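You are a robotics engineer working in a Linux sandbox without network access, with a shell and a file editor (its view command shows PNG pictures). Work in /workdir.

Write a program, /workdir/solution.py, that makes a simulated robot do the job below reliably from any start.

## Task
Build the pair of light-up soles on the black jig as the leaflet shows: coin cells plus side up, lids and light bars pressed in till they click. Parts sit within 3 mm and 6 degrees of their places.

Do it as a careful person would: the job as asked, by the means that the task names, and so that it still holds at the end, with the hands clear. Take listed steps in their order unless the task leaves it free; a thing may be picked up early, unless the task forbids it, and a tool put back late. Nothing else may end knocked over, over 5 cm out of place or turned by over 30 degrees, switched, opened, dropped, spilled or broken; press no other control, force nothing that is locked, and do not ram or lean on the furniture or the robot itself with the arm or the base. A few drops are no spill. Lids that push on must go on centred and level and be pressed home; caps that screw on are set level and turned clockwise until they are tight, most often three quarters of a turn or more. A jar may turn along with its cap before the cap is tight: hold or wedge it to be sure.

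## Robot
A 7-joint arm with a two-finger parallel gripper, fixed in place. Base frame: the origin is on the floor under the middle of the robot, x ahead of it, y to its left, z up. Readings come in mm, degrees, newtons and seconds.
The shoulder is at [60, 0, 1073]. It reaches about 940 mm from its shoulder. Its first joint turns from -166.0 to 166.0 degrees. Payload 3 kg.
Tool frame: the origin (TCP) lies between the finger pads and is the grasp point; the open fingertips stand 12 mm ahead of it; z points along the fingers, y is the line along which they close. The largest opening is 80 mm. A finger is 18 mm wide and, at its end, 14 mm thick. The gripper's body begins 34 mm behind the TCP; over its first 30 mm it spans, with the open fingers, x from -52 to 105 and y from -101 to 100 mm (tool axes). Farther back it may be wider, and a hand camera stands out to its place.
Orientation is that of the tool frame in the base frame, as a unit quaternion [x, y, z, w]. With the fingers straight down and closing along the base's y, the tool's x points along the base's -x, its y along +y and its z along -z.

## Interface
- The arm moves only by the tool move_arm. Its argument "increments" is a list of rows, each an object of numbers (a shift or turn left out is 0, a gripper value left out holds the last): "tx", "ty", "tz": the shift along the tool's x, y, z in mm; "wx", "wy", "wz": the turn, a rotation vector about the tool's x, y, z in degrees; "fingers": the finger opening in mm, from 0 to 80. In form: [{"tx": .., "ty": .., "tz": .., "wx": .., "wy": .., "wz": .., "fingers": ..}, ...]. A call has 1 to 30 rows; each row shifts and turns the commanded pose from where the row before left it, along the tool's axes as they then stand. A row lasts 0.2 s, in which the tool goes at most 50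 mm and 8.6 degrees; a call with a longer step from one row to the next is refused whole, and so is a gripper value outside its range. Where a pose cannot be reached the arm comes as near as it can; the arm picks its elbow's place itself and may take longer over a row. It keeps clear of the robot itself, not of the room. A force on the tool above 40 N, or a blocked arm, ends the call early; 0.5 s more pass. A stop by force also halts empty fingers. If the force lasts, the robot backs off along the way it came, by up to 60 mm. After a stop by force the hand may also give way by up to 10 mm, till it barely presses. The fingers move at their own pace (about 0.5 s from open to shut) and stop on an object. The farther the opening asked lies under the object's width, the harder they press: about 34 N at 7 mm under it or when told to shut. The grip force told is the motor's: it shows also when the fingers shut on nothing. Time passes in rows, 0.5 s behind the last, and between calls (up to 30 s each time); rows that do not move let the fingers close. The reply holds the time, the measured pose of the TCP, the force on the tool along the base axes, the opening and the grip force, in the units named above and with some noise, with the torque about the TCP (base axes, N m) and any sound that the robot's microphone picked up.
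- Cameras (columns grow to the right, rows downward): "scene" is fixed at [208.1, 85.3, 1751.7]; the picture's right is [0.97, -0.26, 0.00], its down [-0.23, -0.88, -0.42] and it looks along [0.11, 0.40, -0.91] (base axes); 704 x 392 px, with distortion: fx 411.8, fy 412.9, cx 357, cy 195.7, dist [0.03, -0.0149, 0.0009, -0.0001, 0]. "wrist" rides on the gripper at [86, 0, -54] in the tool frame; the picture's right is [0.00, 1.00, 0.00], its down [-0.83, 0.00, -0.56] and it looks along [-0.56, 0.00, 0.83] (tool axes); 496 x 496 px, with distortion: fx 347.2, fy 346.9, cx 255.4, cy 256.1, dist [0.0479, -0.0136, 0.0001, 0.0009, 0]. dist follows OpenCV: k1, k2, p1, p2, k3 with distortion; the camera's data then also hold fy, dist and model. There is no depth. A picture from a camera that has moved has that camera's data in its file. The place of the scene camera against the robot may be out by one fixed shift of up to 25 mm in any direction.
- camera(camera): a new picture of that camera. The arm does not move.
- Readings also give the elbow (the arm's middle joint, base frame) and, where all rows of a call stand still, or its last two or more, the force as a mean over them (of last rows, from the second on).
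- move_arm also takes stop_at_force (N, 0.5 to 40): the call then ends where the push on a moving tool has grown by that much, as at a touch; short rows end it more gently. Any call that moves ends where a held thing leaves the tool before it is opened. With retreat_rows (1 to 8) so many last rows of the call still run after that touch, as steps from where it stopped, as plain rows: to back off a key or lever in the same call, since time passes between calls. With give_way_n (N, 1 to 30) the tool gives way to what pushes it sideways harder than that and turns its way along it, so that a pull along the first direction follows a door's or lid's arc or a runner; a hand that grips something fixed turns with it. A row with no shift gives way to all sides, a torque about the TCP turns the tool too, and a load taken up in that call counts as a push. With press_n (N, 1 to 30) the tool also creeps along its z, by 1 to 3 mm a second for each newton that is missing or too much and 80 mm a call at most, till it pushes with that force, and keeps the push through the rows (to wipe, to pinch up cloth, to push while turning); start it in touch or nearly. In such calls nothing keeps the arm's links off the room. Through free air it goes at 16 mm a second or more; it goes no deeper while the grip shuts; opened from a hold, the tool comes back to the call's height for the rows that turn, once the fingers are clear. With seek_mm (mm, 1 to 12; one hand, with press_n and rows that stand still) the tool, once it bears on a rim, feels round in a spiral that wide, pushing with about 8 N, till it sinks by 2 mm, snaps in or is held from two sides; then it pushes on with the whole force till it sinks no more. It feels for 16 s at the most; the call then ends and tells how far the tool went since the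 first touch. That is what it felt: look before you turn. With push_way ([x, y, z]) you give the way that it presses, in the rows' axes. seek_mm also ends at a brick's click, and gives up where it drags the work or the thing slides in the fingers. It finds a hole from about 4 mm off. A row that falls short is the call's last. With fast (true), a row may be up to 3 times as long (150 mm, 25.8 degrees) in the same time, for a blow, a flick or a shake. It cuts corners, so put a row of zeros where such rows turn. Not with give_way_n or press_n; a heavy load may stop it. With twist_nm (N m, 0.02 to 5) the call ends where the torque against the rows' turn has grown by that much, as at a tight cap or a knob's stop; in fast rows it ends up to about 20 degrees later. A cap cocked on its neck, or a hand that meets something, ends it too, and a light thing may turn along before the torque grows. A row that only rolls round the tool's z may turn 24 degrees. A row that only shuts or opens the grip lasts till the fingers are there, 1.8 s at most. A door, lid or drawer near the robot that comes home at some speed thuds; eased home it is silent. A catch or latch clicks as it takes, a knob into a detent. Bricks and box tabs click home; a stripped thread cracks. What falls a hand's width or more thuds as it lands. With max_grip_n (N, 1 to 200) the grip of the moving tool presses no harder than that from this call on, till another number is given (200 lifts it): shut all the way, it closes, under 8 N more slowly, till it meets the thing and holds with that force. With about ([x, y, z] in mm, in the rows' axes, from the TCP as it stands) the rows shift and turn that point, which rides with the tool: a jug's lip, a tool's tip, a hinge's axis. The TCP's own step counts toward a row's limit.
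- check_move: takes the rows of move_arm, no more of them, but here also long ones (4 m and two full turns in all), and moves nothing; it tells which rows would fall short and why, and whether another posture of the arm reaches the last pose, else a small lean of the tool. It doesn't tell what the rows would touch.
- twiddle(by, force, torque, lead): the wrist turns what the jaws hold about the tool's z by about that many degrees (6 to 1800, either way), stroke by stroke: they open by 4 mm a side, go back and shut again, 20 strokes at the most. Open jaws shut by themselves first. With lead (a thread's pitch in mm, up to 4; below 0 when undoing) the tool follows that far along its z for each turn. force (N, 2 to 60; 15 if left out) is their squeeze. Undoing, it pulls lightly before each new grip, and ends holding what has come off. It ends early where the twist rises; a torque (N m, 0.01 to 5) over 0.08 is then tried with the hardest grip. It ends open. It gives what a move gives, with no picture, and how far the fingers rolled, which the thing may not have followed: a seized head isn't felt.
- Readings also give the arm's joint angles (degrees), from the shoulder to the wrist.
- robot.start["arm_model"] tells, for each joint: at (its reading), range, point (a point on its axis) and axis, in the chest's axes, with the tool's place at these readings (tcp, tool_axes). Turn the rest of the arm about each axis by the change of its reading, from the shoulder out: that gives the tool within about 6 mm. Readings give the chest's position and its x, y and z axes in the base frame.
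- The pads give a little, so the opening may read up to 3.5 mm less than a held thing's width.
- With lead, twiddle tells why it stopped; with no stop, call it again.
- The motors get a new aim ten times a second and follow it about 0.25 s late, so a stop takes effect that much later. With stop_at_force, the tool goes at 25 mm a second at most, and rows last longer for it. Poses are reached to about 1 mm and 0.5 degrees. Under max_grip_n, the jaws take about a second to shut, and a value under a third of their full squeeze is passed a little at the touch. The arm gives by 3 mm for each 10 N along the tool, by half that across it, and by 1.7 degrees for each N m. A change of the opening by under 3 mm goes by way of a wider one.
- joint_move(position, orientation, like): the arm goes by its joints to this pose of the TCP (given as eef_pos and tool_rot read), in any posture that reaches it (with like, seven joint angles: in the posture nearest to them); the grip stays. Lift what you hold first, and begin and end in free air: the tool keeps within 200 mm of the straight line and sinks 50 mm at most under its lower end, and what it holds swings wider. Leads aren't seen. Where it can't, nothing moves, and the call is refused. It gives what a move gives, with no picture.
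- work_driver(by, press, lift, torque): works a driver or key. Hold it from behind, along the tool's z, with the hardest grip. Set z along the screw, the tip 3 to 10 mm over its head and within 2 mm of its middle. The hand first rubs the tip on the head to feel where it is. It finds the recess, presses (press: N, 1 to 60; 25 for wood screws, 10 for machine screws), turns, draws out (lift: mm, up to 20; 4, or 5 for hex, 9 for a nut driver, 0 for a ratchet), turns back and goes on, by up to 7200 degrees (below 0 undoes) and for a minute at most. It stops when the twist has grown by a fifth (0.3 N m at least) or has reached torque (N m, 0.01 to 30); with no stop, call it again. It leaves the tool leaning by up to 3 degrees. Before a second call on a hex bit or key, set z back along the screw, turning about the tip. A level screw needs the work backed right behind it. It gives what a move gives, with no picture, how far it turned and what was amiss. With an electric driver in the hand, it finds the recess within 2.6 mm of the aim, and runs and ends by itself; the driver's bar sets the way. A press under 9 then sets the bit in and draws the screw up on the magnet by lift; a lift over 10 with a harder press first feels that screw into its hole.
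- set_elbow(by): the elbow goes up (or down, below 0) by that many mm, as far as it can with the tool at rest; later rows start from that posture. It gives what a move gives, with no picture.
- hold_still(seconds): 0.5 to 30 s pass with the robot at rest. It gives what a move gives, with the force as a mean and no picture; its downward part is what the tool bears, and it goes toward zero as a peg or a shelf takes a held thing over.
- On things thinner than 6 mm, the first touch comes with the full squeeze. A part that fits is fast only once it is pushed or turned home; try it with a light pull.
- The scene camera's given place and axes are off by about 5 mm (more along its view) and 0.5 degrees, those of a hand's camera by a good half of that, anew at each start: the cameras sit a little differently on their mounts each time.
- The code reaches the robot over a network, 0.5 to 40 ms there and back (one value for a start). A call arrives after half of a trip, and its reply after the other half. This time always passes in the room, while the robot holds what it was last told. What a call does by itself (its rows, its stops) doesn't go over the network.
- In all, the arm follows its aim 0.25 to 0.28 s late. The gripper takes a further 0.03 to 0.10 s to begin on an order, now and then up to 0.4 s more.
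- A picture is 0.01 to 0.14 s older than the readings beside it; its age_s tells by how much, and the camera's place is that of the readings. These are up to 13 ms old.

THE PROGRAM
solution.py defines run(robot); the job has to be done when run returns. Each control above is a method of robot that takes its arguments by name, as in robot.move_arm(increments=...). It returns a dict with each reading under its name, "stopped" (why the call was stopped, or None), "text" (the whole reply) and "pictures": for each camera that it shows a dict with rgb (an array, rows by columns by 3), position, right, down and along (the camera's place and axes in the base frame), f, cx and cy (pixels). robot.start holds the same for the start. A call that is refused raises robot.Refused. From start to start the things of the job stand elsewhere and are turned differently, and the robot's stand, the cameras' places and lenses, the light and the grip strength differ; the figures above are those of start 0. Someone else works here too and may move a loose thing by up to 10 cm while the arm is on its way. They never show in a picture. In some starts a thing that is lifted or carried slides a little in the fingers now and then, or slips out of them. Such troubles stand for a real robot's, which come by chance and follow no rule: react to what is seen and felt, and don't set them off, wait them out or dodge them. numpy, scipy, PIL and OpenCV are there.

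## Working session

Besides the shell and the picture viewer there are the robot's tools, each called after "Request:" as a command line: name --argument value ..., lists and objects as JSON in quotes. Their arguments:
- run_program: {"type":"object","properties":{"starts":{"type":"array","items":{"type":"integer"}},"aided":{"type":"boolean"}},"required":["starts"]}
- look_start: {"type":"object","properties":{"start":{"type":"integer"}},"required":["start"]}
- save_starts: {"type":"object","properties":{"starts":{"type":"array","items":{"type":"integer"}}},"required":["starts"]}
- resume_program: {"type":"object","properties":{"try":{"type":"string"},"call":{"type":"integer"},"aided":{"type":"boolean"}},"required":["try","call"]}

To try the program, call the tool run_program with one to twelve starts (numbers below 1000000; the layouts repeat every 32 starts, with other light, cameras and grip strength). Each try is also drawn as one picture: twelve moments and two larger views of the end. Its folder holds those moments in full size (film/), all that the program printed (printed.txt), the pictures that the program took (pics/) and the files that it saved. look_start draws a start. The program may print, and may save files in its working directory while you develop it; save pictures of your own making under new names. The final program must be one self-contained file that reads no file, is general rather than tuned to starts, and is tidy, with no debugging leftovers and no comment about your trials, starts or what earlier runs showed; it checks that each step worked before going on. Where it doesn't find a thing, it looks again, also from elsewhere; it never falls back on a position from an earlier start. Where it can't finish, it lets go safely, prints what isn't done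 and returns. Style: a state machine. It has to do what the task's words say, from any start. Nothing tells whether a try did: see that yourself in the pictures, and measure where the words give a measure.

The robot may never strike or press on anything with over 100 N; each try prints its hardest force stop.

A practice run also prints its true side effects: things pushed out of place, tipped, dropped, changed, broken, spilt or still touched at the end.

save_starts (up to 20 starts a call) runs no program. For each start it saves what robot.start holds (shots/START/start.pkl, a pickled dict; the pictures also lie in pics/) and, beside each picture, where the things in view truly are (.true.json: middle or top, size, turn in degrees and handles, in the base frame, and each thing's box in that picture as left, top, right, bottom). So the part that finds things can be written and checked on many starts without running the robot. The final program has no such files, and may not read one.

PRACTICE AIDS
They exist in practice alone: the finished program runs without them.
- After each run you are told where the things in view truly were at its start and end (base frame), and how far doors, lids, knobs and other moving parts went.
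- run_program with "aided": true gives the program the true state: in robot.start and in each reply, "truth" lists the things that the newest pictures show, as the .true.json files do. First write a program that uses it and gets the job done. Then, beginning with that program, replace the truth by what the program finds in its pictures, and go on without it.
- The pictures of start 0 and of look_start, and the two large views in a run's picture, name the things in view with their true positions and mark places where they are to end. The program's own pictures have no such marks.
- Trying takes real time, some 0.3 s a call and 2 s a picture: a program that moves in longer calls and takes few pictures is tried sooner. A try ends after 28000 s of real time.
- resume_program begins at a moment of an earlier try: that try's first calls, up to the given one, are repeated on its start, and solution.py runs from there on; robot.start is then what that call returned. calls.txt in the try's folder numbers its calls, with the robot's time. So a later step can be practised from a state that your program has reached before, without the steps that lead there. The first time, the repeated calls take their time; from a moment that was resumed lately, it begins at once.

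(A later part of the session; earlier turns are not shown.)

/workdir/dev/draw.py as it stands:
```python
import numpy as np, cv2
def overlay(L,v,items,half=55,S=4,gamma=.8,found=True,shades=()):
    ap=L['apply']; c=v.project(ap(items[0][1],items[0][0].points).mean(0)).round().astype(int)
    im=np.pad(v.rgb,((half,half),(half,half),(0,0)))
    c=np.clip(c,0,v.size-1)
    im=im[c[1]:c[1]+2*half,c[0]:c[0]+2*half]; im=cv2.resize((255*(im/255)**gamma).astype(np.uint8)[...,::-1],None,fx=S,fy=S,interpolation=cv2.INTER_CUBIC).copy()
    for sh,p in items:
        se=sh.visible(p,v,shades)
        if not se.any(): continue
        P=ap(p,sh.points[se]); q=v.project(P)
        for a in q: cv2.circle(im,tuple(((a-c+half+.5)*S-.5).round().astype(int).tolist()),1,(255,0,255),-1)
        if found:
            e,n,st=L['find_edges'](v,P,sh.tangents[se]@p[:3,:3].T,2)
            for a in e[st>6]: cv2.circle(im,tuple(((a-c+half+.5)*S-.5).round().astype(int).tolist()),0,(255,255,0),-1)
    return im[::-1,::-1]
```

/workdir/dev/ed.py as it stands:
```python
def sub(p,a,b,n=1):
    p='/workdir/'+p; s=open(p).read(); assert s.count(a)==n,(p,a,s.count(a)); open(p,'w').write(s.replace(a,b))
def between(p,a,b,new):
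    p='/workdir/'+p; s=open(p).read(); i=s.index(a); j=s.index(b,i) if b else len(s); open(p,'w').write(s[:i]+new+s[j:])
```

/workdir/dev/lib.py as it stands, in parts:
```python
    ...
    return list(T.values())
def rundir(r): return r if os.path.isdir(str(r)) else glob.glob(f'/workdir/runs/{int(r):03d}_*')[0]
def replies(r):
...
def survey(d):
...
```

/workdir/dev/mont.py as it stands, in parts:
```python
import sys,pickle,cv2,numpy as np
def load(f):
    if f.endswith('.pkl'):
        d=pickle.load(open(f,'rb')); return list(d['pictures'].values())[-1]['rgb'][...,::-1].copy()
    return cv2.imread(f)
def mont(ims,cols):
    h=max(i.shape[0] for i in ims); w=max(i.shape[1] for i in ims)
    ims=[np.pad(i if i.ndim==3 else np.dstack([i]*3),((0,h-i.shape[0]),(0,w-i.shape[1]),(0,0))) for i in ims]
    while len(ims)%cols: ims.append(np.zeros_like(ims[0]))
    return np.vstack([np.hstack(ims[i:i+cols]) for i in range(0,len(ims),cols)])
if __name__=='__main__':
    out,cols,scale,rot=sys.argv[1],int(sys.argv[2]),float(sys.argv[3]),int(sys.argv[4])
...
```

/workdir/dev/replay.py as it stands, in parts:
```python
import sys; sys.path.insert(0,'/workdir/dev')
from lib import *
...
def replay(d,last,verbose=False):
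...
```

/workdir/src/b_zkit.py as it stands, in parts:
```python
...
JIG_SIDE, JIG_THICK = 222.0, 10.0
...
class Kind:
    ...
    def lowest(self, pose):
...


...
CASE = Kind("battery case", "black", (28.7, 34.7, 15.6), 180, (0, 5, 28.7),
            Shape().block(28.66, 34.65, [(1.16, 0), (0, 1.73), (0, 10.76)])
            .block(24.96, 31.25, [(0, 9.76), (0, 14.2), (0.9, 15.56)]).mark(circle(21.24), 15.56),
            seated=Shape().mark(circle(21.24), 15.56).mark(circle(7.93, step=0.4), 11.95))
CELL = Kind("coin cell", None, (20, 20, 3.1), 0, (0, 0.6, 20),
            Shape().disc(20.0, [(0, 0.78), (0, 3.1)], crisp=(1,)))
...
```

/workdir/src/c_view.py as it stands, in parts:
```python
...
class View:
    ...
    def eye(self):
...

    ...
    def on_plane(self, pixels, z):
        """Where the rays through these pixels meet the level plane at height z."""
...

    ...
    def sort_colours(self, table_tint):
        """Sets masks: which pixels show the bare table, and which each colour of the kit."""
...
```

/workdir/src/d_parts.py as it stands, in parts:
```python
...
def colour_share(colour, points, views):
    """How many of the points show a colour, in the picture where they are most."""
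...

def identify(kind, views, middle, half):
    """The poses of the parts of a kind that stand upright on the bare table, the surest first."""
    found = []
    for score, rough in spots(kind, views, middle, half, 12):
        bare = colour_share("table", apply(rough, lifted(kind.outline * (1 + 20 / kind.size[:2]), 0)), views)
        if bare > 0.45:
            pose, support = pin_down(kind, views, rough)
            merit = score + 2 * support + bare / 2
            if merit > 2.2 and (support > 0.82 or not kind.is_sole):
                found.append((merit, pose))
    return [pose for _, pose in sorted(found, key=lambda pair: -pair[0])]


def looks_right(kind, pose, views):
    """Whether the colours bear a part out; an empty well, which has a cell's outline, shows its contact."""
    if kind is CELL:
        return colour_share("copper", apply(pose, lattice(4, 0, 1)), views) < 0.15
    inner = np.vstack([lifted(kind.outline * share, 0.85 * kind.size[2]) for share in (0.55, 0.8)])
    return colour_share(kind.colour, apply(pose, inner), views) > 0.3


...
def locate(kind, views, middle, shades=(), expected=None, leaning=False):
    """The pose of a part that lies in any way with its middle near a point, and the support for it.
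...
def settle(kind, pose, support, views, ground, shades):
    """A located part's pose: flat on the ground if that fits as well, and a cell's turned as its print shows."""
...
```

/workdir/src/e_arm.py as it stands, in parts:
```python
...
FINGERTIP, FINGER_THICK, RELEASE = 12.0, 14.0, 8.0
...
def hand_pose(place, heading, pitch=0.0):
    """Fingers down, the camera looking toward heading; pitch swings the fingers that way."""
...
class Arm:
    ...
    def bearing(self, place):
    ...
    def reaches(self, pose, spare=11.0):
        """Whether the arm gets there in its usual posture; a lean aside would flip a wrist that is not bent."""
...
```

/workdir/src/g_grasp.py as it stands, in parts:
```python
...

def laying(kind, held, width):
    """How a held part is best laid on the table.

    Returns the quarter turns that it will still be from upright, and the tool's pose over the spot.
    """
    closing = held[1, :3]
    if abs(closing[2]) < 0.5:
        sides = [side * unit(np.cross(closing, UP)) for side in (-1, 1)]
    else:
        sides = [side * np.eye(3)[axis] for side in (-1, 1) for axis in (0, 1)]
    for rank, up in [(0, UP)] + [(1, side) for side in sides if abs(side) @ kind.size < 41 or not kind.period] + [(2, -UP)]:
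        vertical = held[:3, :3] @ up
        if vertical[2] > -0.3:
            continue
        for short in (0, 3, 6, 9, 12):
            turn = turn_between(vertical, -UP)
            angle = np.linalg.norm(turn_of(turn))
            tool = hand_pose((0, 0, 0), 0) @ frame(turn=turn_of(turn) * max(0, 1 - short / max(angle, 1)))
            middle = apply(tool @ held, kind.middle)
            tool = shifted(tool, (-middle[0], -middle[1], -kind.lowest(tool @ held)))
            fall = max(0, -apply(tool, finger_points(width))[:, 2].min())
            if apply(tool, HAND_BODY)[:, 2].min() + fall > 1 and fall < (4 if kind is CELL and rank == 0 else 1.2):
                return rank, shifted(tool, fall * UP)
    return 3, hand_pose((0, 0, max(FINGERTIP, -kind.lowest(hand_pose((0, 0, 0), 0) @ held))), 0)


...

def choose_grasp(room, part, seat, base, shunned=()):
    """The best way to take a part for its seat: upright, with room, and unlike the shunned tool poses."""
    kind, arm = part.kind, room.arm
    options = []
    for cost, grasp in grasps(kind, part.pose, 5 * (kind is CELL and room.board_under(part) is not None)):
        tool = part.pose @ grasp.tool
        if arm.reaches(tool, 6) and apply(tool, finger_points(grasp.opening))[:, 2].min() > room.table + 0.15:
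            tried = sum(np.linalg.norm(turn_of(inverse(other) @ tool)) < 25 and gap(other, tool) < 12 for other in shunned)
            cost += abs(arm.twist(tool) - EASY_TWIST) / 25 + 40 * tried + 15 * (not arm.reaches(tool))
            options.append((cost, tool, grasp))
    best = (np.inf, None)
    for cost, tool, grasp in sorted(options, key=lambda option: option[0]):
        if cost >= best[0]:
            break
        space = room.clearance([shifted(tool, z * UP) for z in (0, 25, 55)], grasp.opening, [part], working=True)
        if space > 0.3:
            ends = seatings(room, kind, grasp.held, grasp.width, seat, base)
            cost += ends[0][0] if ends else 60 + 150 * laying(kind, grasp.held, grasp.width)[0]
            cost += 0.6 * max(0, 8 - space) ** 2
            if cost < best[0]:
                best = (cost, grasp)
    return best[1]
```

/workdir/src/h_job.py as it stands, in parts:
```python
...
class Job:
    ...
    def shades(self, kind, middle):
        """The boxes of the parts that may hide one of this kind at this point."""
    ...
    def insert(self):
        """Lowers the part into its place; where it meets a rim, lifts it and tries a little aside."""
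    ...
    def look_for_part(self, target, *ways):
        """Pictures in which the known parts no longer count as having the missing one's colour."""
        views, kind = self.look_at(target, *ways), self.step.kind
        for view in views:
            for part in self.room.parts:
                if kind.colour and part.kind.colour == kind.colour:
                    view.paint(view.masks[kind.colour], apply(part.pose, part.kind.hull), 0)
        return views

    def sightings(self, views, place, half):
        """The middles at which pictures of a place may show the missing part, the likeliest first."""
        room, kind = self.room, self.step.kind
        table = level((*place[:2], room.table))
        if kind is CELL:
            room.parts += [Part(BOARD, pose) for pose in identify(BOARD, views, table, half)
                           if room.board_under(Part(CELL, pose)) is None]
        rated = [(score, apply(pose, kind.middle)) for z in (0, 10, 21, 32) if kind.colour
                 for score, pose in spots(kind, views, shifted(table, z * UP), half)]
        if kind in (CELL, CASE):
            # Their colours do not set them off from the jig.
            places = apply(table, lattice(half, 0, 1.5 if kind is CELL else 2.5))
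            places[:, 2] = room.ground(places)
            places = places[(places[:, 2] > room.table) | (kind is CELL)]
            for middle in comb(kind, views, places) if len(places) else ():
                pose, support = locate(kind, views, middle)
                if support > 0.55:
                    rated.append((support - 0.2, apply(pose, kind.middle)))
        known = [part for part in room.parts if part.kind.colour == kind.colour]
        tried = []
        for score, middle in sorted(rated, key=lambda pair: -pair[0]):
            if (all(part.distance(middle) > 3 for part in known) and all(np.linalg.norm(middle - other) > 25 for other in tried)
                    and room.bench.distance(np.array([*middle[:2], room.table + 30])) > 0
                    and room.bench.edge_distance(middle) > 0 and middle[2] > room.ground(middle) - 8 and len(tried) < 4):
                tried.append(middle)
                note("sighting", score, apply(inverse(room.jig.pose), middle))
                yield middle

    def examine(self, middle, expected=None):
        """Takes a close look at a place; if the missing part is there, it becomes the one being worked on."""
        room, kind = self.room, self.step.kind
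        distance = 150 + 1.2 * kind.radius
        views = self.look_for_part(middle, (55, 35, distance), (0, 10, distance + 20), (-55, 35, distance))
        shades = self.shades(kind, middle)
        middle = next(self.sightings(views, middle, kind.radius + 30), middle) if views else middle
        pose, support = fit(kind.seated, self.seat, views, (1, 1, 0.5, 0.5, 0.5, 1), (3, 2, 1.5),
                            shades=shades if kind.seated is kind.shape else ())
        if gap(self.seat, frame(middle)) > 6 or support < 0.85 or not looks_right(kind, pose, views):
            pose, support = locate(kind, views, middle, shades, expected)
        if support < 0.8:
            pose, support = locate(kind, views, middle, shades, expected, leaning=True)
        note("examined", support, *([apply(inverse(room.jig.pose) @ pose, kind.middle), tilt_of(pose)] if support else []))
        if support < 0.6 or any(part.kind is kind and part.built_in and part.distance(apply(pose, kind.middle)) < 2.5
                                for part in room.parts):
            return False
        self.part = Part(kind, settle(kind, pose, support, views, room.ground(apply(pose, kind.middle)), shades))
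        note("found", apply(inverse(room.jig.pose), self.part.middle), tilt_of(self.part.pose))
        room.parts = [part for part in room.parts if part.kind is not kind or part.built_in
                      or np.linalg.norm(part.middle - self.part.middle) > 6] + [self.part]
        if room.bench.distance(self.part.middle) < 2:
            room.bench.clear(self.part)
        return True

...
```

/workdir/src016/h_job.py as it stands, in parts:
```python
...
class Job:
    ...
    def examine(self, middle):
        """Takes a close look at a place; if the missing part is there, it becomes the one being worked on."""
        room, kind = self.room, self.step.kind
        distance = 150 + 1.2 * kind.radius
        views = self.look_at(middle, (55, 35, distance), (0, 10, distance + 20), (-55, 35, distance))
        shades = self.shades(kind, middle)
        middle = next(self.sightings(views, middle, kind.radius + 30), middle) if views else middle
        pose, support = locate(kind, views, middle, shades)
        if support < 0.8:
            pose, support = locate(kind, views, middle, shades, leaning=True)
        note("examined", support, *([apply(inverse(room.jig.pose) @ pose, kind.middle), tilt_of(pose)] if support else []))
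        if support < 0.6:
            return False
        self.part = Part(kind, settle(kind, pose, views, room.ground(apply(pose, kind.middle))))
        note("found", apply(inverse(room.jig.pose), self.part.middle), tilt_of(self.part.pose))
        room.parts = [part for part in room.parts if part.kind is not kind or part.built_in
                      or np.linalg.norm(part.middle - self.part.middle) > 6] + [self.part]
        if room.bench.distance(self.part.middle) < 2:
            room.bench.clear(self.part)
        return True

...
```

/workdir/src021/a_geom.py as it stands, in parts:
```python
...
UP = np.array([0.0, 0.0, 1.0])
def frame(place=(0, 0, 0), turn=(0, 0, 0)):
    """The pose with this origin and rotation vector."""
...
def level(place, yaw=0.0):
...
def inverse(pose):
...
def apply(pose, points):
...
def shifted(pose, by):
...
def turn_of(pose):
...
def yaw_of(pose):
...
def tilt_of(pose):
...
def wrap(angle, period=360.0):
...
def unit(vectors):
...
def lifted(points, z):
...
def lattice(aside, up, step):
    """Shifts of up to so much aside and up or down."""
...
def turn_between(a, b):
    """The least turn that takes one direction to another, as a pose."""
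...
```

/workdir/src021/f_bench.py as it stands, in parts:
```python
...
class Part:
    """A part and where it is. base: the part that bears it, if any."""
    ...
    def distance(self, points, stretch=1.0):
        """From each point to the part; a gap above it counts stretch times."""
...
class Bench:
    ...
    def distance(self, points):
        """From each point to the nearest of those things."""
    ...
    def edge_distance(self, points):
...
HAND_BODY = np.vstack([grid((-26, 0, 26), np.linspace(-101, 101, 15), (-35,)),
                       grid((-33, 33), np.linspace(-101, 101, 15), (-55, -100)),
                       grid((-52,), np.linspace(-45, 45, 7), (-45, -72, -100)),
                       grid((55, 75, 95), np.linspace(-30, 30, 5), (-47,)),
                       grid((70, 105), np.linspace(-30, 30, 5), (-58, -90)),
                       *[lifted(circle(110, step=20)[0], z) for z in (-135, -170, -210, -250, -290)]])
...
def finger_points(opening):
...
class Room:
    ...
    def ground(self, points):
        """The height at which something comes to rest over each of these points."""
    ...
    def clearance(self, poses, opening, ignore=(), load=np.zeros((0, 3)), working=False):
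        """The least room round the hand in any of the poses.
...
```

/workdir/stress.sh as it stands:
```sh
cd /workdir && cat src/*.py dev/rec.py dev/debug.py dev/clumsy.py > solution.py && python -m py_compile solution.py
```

```bash
cd /workdir && python - <<'EOF'
import sys; sys.path.insert(0,'dev')
from ed import *
between('src/g_grasp.py','def laying(kind, held, width):','def choose_grasp(','''def layings(kind, held, width):
    """The ways to lay a held part on the table, the best first.

    Each gives the quarter turns that the part will still be from upright, and the tool's pose over the spot.
    """
    closing = held[1, :3]
    if abs(closing[2]) < 0.5:
        sides = [side * unit(np.cross(closing, UP)) for side in (-1, 1)]
    else:
        sides = [side * np.eye(3)[axis] for side in (-1, 1) for axis in (0, 1)]
    for rank, up in [(0, UP)] + [(1, side) for side in sides] + [(2, -UP)]:
        vertical = held[:3, :3] @ up
        height, stance = np.ptp(kind.hull @ np.c_[up, unit(np.cross(up, closing))], axis=0)
        if vertical[2] > -0.3 or height > 41:
            continue
        turn = turn_of(turn_between(vertical, -UP))
        # The part may be let go short of level, by half the lean that would topple it.
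        for short in np.linspace(0, min(12, np.degrees(np.arctan2(stance, height)) / 2), 5):
            tool = hand_pose((0, 0, 0), 0) @ frame(turn=turn * max(0, 1 - short / max(np.linalg.norm(turn), 1)))
            middle = apply(tool @ held, kind.middle)
            tool = shifted(tool, (-middle[0], -middle[1], -kind.lowest(tool @ held)))
            fall = max(0, -apply(tool, finger_points(width))[:, 2].min())
            if apply(tool, HAND_BODY)[:, 2].min() + fall > 1 and fall < (4 if kind is CELL and rank == 0 else 1.2):
                yield rank, shifted(tool, fall * UP)
                break
    yield 3, hand_pose((0, 0, max(FINGERTIP, -kind.lowest(hand_pose((0, 0, 0), 0) @ held))), 0)


def free_spot(room, kind, held, width):
    """The tool's pose for laying a held part on the bare table nearby, where it can well be taken again."""
    arm, opening = room.arm, max(width, kind.grip_width) + 10
    spots = apply(room.jig.pose, lattice(500, 0, 20))
    spots = spots[room.bench.edge_distance(spots) > kind.radius + 25]
    reach = np.linalg.norm((spots - arm.shoulder)[:, :2], axis=1)
    space = room.distance(spots + UP) - kind.radius
    cost = (np.linalg.norm(spots - arm.aim[:3, 3], axis=1) + 12 * np.maximum(0, 35 - space)
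            + 3 * np.maximum(0, abs(reach - 560) - 130))
    for rank, tool in layings(kind, held, width):
        laid = tool @ held
        if rank == 1:
            # A part on its side is set upright by a grasp that leans toward its top.
            retake = hand_pose((0, 0, 22), np.degrees(np.arctan2(-laid[1, 2], -laid[0, 2])), 32)
        else:
            retake = hand_pose((0, 0, kind.grip_z + FINGERTIP), wrap(yaw_of(laid) + 90, 180) if kind.period else 0)
        for spot in spots[space > 8][np.argsort(cost[space > 8])][:400]:
            for twist in (0, 180, 30, -30, 150, 60, -60, 120, 90, -90):
                place = level(spot, arm.bearing(spot) + twist)
                poses = [place @ tool, place @ retake, shifted(place @ tool, 50 * UP)]
                if all(arm.reaches(pose, 20) for pose in poses) and room.clearance(poses, opening, working=True) > 4:
                    return poses[0]
    return None


''')
sub('src/g_grasp.py','laying(kind, grasp.held, grasp.width)[0]','next(layings(kind, grasp.held, grasp.width))[0]',1)
sub('src/h_job.py','''            for part in self.room.parts:
                if kind.colour and''','''            for part in [self.room.jig] + self.room.parts:
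                if kind.colour and''',1)
sub('src/h_job.py','places[(places[:, 2] > room.table) | (kind is CELL)]','places[(room.jig.distance(places) < 30) | (kind is CELL)]',1)
EOF
grep -n "slipped" -B3 runs/0{16,17,18,19,21,22,29}_*/steps.txt | grep -i "case" | awk -F'[-:]' '{print $1}' | sort | uniq -c
for d in runs/02[29]_*; do awk -v d=$d '/ == /{c=($0~/battery case/)} c&&/slipped|examined|found|not where/{print d, $0}' $d/steps.txt; done | cut -c6-90
```

```text
      2 runs/016_start65/steps.txt
      2 runs/017_start82/steps.txt
      1 runs/022_start134/steps.txt
      1 runs/022_start135/steps.txt
      1 runs/022_start138/steps.txt
      1 runs/022_start139/steps.txt
      1 runs/029_start134/steps.txt
      1 runs/029_start135/steps.txt
      1 runs/029_start140/steps.txt
022_start134 148 !! it slipped from the fingers
022_start134 160 examined 0.32 [328.6 -57.5 9.1] 163.25
022_start134 166 examined 0.00
022_start134 172 examined 0.62 [95.6 97.8 2.8] 178.33
022_start134 172 found [95.6 97.8 2.8] 178.33
022_start134 184 examined 0.40 [-8.5 99.0 15.5] 122.24
022_start134 190 examined 0.55 [88.7 97.1 6.5] 110.50
022_start134 196 examined 0.84 [121.9 -77.8 13.0] 28.61
022_start134 196 found [121.9 -77.8 13.0] 28.61
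022_start135 103 !! it is not where it was
022_start135 117 examined 0.93 [-212.8 -186.8 7.4] 1.07
022_start135 117 found [-212.7 -186.9 7.8] 0.00
022_start135 153 !! it slipped from the fingers
022_start135 166 examined 0.96 [51.8 -58.3 26.4] 179.22
022_start135 166 found [51.8 -58.3 26.4] 179.22
022_start135 178 examined 0.98 [51.6 -58.1 26.4] 178.54
022_start135 178 found [51.6 -58.1 26.4] 178.54
022_start135 190 examined 0.70 [51.6 -58.5 29.1] 2.91
022_start135 190 found [51.6 -58.5 29.1] 2.91
022_start138 133 !! it slipped from the fingers
022_start138 145 examined 0.99 [208.9 73.5 7.6] 0.64
022_start138 145 found [208.9 73.4 7.8] 0.00
022_start139 150 !! it slipped from the fingers
022_start139 162 examined 0.98 [214.8 -131.8 7.8] 1.03
022_start139 162 found [214.8 -131.8 7.8] 0.00
029_start134 152 !! it slipped from the fingers
029_start134 164 examined 0.44 [346.7 -60.4 7.6] 109.23
029_start134 170 examined 0.64 [98.5 94.6 3.0] 178.67
029_start134 170 found [98.5 94.6 3.0] 178.67
029_start134 182 examined 0.40 [-8.0 89.8 18.7] 119.28
029_start134 188 examined 0.53 [59.2 -99.4 3.0] 163.80
029_start134 194 examined 0.51 [24.2 96.6 18.0] 123.74
029_start134 200 examined 0.80 [50.3 -57.1 27.0] 178.46
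029_start134 200 found [50.3 -57.1 27.0] 178.46
029_start134 212 examined 0.60 [-95.5 -99.0 3.4] 176.09
029_start134 218 examined 0.62 [95.3 97.7 3.0] 177.55
029_start134 218 found [95.3 97.7 3.0] 177.55
029_start135 133 !! it slipped from the fingers
029_start135 146 examined 0.94 [52.0 -59.2 26.4] 0.18
029_start135 146 found [52.0 -59.2 26.4] 0.18
029_start140 103 !! it slipped from the fingers
029_start140 115 examined 0.26 [320.4 -175.0 14.3] 88.08
029_start140 121 examined 0.89 [83.3 -177.1 7.6] 1.23
029_start140 121 found [83.3 -177.1 7.8] 0.00
```

```bash
cd /workdir && cat > /tmp/t2.py <<'EOF'
import sys; sys.path.insert(0,'/workdir/dev')
from replay import *
import lib
for d,last,sets,ex in (('029_start134',152,[(154,156,158)],[((196,198,200),(50.2,-58.8,28.8)),((166,168,170),(95,93,7.8))]),('022_start134',148,[(150,152,154)],[((192,194,196),(121.9,-77.8,13))]),('029_start140',103,[(105,107,109)],[((117,119,121),(83.3,-177,7.6))]),('029_start135',133,[(136,138,140)],[((142,144,146),(52,-59.2,26.4))])):
    d='/workdir/runs/'+d; lib.note=lambda *a:None
    job=replay(d,last); V={v.n:v for v in survey(d)[2]}
    job.room.parts=[p for p in job.room.parts if p is not job.part]
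    def views(ns):
        vs=[V[n] for n in ns]
        for v in vs: v.sort_colours(job.table_tint)
        job.look_at=lambda *a: vs
        return job.look_for_part(None)
    lib.note=print
    for ns in sets:
        vs=views(ns); place=vs[1].on_plane([vs[1].middle],job.room.table)[0]
        for m in job.sightings(vs,place,170): print('   edge',job.room.bench.edge_distance(m))
    for ns,m in ex:
        vs=views(ns); m=apply(job.room.jig.pose,m); print('close'); m2=next(job.sightings(vs,m,52),m)
        for v in vs: v.sort_colours(job.table_tint)
        pose,s=locate(CASE,vs,m2,job.shades(CASE,m),leaning=True)
        print(s,apply(inverse(job.room.jig.pose)@pose,CASE.middle),tilt_of(pose))
        for h in (.15,.85):
            inner = np.vstack([lifted(CASE.outline * share, h * CASE.size[2]) for share in (0.55, 0.8)])
            print(h,[round(float(colour_share('black',apply(pose,inner),[v])),2) for v in vs])
EOF
python /tmp/t2.py
```

```text
right sole: it slipped from the fingers
battery case in the right sole: it slipped from the fingers
end 152 
sighting 0.7638826185101579 [131.17 -91.77  14.82]
   edge 168.0
sighting 0.6775927 [340.61 -61.38   7.8 ]
   edge 16.0
sighting 0.63758343 [ 160.76 -257.73   39.8 ]
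   edge 4.0
sighting 0.55273086 [  87.22 -254.81   39.8 ]
   edge 4.0
close
0.8 [ 50.34 -57.09  27.11] 177.45994445813037
0.15 [0.93, 0.52, 0.87]
0.85 [0.81, 0.55, 0.63]
close
0.6403785488958991 [98.46 94.58  2.99] 178.66896110600206
0.15 [0.89, 0.91, 0.84]
0.85 [0.97, 0.95, 0.78]
right sole: it slipped from the fingers
battery case in the right sole: it slipped from the fingers
end 148 
sighting 0.7364073 [328.29 -55.57  17.8 ]
   edge 24.0
sighting 0.7136904761904761 [122.1  -77.72  12.99]
   edge 184.0
sighting 0.655715 [ 154.09 -254.76   39.8 ]
   edge 4.0
sighting 0.5541994 [  81.97 -253.26   39.8 ]
   edge 8.0
close
sighting 0.6332959 [123.32 -76.39   7.8 ]
0.8911353032659409 [121.87 -77.87  13.09] 29.51675314652227
0.15 [1.0, 0.93, 0.97]
0.85 [1.0, 1.0, 1.0]
right sole: it slipped from the fingers
battery case in the left sole: it slipped from the fingers
end 103 
sighting 0.9130109 [ 318.3  -175.21   17.8 ]
   edge 24.0
sighting 0.7631493 [  82.13 -179.31    7.8 ]
   edge 76.0
sighting 0.63467675 [ 282.93 -210.55   39.8 ]
   edge 44.0
sighting 0.61205554 [ 299.93 -159.64   28.8 ]
   edge 47.1504
close
sighting 0.71154577 [  81.88 -178.41    7.8 ]
0.8914100486223663 [  83.3  -177.06    7.57] 1.2683515945425
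0.15 [0.96, 1.0, 0.83]
0.85 [1.0, 1.0, 0.82]
left sole: it slipped from the fingers
battery case in the right sole: it slipped from the fingers
end 133 
sighting 0.54311436 [   2.46 -251.29   28.8 ]
   edge 4.0
sighting 0.44146016 [  57.61 -249.9    28.8 ]
   edge 8.0
close
0.8440366972477065 [ 51.65 -58.15  26.47] 178.83593725868428
0.15 [1.0, 1.0, 1.0]
0.85 [0.76, 1.0, 0.77]
```

```bash
cd /workdir && python - <<'EOF'
import sys; sys.path.insert(0,'dev')
from ed import *
sub('src/d_parts.py','''def identify(kind, views, middle, half):''','''def bare_share(kind, pose, views):
    """How much bare table the pictures show round a part."""
    return colour_share("table", apply(pose, lifted(kind.outline * (1 + 20 / kind.size[:2]), 0)), views)


def identify(kind, views, middle, half):''',1)
sub('src/d_parts.py','''        bare = colour_share("table", apply(rough, lifted(kind.outline * (1 + 20 / kind.size[:2]), 0)), views)
''','''        bare = bare_share(kind, rough, views)
''',1)
sub('src/d_parts.py','''    return colour_share(kind.colour, apply(pose, inner), views) > 0.3
''','''    if kind is CASE:
        # The shaded walls of an empty pocket look black too, except from above.
        steepest = max(views, key=lambda view: unit(view.eye - pose[:3, 3])[2])
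        return colour_share(kind.colour, apply(pose, inner), [steepest]) > 0.72
    return colour_share(kind.colour, apply(pose, inner), views) > 0.3
''',1)
sub('src/h_job.py','''                 for score, pose in spots(kind, views, shifted(table, z * UP), half)]
''','''                 for score, pose in spots(kind, views, shifted(table, z * UP), half)
                 if kind is not CASE or bare_share(kind, pose, views) > 0.55]
''',1)
sub('src/h_job.py','''        if support < 0.6 or any(part.kind is kind and part.built_in and part.distance(apply(pose, kind.middle)) < 2.5
                                for part in room.parts):
            return False
        self.part = Part(kind, settle(kind, pose, support, views, room.ground(apply(pose, kind.middle)), shades))
''','''        if support < 0.6:
            return False
        middle = apply(pose, kind.middle)
        if room.jig.distance(middle) < -2 or any(part.kind is kind and part.built_in and part.distance(middle) < 2.5
                                                 for part in room.parts):
            return False
        self.part = Part(kind, settle(kind, pose, support, views, room.ground(middle), shades))
''',1)
EOF
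python /tmp/t2.py
```

```text
right sole: it slipped from the fingers
battery case in the right sole: it slipped from the fingers
end 152 
sighting 0.7638826185101579 [131.17 -91.77  14.82]
   edge 168.0
sighting 0.6775927 [340.61 -61.38   7.8 ]
   edge 16.0
sighting 0.63758343 [ 160.76 -257.73   39.8 ]
   edge 4.0
sighting 0.55273086 [  87.22 -254.81   39.8 ]
   edge 4.0
closeTraceback (most recent call last):
  File "/tmp/t2.py", line 21, in <module>
    print(s,apply(inverse(job.room.jig.pose)@pose,CASE.middle),tilt_of(pose))
                  ~~~~~~~~~~~~~~~~~~~~~~~~~~^~~~~
ValueError: matmul: Input operand 1 does not have enough dimensions (has 0, gufunc core with signature (n?,k),(k,m?)->(n?,m?) requires 1)
```

```bash
cd /workdir && python - <<'EOF'
import sys; sys.path.insert(0,'dev')
from ed import *
between('src/d_parts.py','def bare_share(','def identify(','')
sub('src/d_parts.py','''        bare = bare_share(kind, rough, views)
''','''        bare = colour_share("table", apply(rough, lifted(kind.outline * (1 + 20 / kind.size[:2]), 0)), views)
''',1)
sub('src/h_job.py','''        rated = [(score, apply(pose, kind.middle)) for z in (0, 10, 21, 32) if kind.colour
                 for score, pose in spots(kind, views, shifted(table, z * UP), half)
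                 if kind is not CASE or bare_share(kind, pose, views) > 0.55]
''','''        # Near the table's edge a spot of colour may well be the floor.
        rated = [(score - 0.4 * (room.bench.edge_distance(pose[:3, 3]) < 50), apply(pose, kind.middle))
                 for z in (0, 10, 21, 32) if kind.colour
                 for score, pose in spots(kind, views, shifted(table, z * UP), half)]
''',1)
EOF
sed -i 's/^        print(s,apply/        if pose is None: print("none"); continue\n        print(s,apply/' /tmp/t2.py; python /tmp/t2.py | grep -v edge; sed -n 48,66p src/d_parts.py; sh stress.sh
```

```text
right sole: it slipped from the fingers
battery case in the right sole: it slipped from the fingers
end 152 
sighting 0.7638826185101579 [131.17 -91.77  14.82]
sighting 0.35721728205680847 [131.26 -97.89  39.8 ]
sighting 0.2775926947593689 [340.61 -61.38   7.8 ]
sighting 0.23758343458175657 [ 160.76 -257.73   39.8 ]
close
none
close
0.6403785488958991 [98.46 94.58  2.99] 178.66896110600206
0.15 [0.89, 0.91, 0.84]
0.85 [0.97, 0.95, 0.78]
right sole: it slipped from the fingers
battery case in the right sole: it slipped from the fingers
end 148 
sighting 0.7136904761904761 [122.1  -77.72  12.99]
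sighting 0.39185792207717896 [301.46 -25.84  39.8 ]
sighting 0.3364072799682617 [328.29 -55.57  17.8 ]
sighting 0.25571498870849607 [ 154.09 -254.76   39.8 ]
close
sighting 0.6332958936691284 [123.32 -76.39   7.8 ]
0.8911353032659409 [121.87 -77.87  13.09] 29.51675314652227
0.15 [1.0, 0.93, 0.97]
0.85 [1.0, 1.0, 1.0]
right sole: it slipped from the fingers
battery case in the left sole: it slipped from the fingers
end 103 
sighting 0.7631493210792542 [  82.13 -179.31    7.8 ]
sighting 0.5386709570884705 [ 282.97 -142.66   39.8 ]
sighting 0.5130108952522278 [ 318.3  -175.21   17.8 ]
sighting 0.3895130753517151 [ 285.78 -173.78   39.8 ]
close
sighting 0.7115457653999329 [  81.88 -178.41    7.8 ]
0.8914100486223663 [  83.3  -177.06    7.57] 1.2683515945425
0.15 [0.96, 1.0, 0.83]
0.85 [1.0, 1.0, 0.82]
left sole: it slipped from the fingers
battery case in the right sole: it slipped from the fingers
end 133 
sighting 0.14311436414718626 [   2.46 -251.29   28.8 ]
sighting 0.04146016240119932 [  57.61 -249.9    28.8 ]
close
0.8440366972477065 [ 51.65 -58.15  26.47] 178.83593725868428
0.15 [1.0, 1.0, 1.0]
0.85 [0.76, 1.0, 0.77]
    """How many of the points show a colour, in the picture where they are most."""
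    return max((view.colours(view.project(points[view.sees(points)]), view.masks[colour]).mean()
                for view in views if view.sees(points).any()), default=0.0)


def identify(kind, views, middle, half):
    """The poses of the parts of a kind that stand upright on the bare table, the surest first."""
    found = []
    for score, rough in spots(kind, views, middle, half, 12):
        bare = colour_share("table", apply(rough, lifted(kind.outline * (1 + 20 / kind.size[:2]), 0)), views)
        if bare > 0.45:
            pose, support = pin_down(kind, views, rough)
            merit = score + 2 * support + bare / 2
            if merit > 2.2 and (support > 0.82 or not kind.is_sole):
                found.append((merit, pose))
    return [pose for _, pose in sorted(found, key=lambda pair: -pair[0])]


def looks_right(kind, pose, views):
```

```bash
cd /workdir && python - <<'EOF'
import sys; sys.path.insert(0,'dev')
from ed import *
sub('src/h_job.py','''            for part in [self.room.jig] + self.room.parts:
                if kind.colour and''','''            for part in self.room.parts:
                if kind.colour and''',1)
between('src/h_job.py',"        # Near the table's edge a spot","        if kind in (CELL, CASE):",'''        rated = []
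        for z in (0, 10, 21, 32) if kind.colour else ():
            for score, pose in spots(kind, views, shifted(table, z * UP), half):
                # A spot may also be the floor beyond the table's edge, or, if black, the jig.
                middle = apply(pose, kind.middle)
                on_jig = abs(room.ground(middle) - room.table - JIG_THICK) < 0.1
                doubtful = room.bench.edge_distance(middle) < 50 or (kind is CASE and on_jig)
                rated.append((score - 0.4 * doubtful, middle))
''')
EOF
python /tmp/t2.py | grep -v "edge\|^0\.[18]5 "; sh stress.sh
```

```text
right sole: it slipped from the fingers
battery case in the right sole: it slipped from the fingers
end 152 
sighting 0.7638826185101579 [131.17 -91.77  14.82]
sighting 0.2775926947593689 [340.61 -61.38   7.8 ]
sighting 0.23758343458175657 [ 160.76 -257.73   39.8 ]
sighting 0.21760133504867551 [97.54 80.34 17.8 ]
close
sighting 0.6600033640861511 [ 51.62 -57.39  28.8 ]
none
close
sighting 0.1551406145095825 [95.  93.   7.8]
0.6403785488958991 [98.46 94.58  2.99] 178.66896110600206
right sole: it slipped from the fingers
battery case in the right sole: it slipped from the fingers
end 148 
sighting 0.7136904761904761 [122.1  -77.72  12.99]
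sighting 0.3364072799682617 [328.29 -55.57  17.8 ]
sighting 0.25571498870849607 [ 154.09 -254.76   39.8 ]
sighting 0.22178003787994383 [92.3  90.38  7.8 ]
close
sighting 0.5961309523809524 [121.93 -77.78  12.83]
0.8911353032659409 [121.87 -77.87  13.09] 29.500266674802994
right sole: it slipped from the fingers
battery case in the left sole: it slipped from the fingers
end 103 
sighting 0.7631493210792542 [  82.13 -179.31    7.8 ]
sighting 0.5386709570884705 [ 282.97 -142.66   39.8 ]
sighting 0.5130108952522278 [ 318.3  -175.21   17.8 ]
sighting 0.4294995665550232 [ -80.47 -112.75   39.8 ]
close
sighting 0.7115457653999329 [  81.88 -178.41    7.8 ]
0.8914100486223663 [  83.3  -177.06    7.57] 1.2683515945425
left sole: it slipped from the fingers
battery case in the right sole: it slipped from the fingers
end 133 
sighting 0.810426652431488 [ 50.63 -58.98  28.8 ]
sighting 0.20215699672698972 [ 4.03 78.22 28.8 ]
sighting 0.18788859844207761 [95.95 88.08  7.8 ]
sighting 0.18350408077239988 [-93.64 -95.68   7.8 ]
close
sighting 0.8282361030578613 [ 52.  -59.2  28.8]
0.9863945578231292 [ 51.73 -58.13  26.45] 179.42163754936024
```

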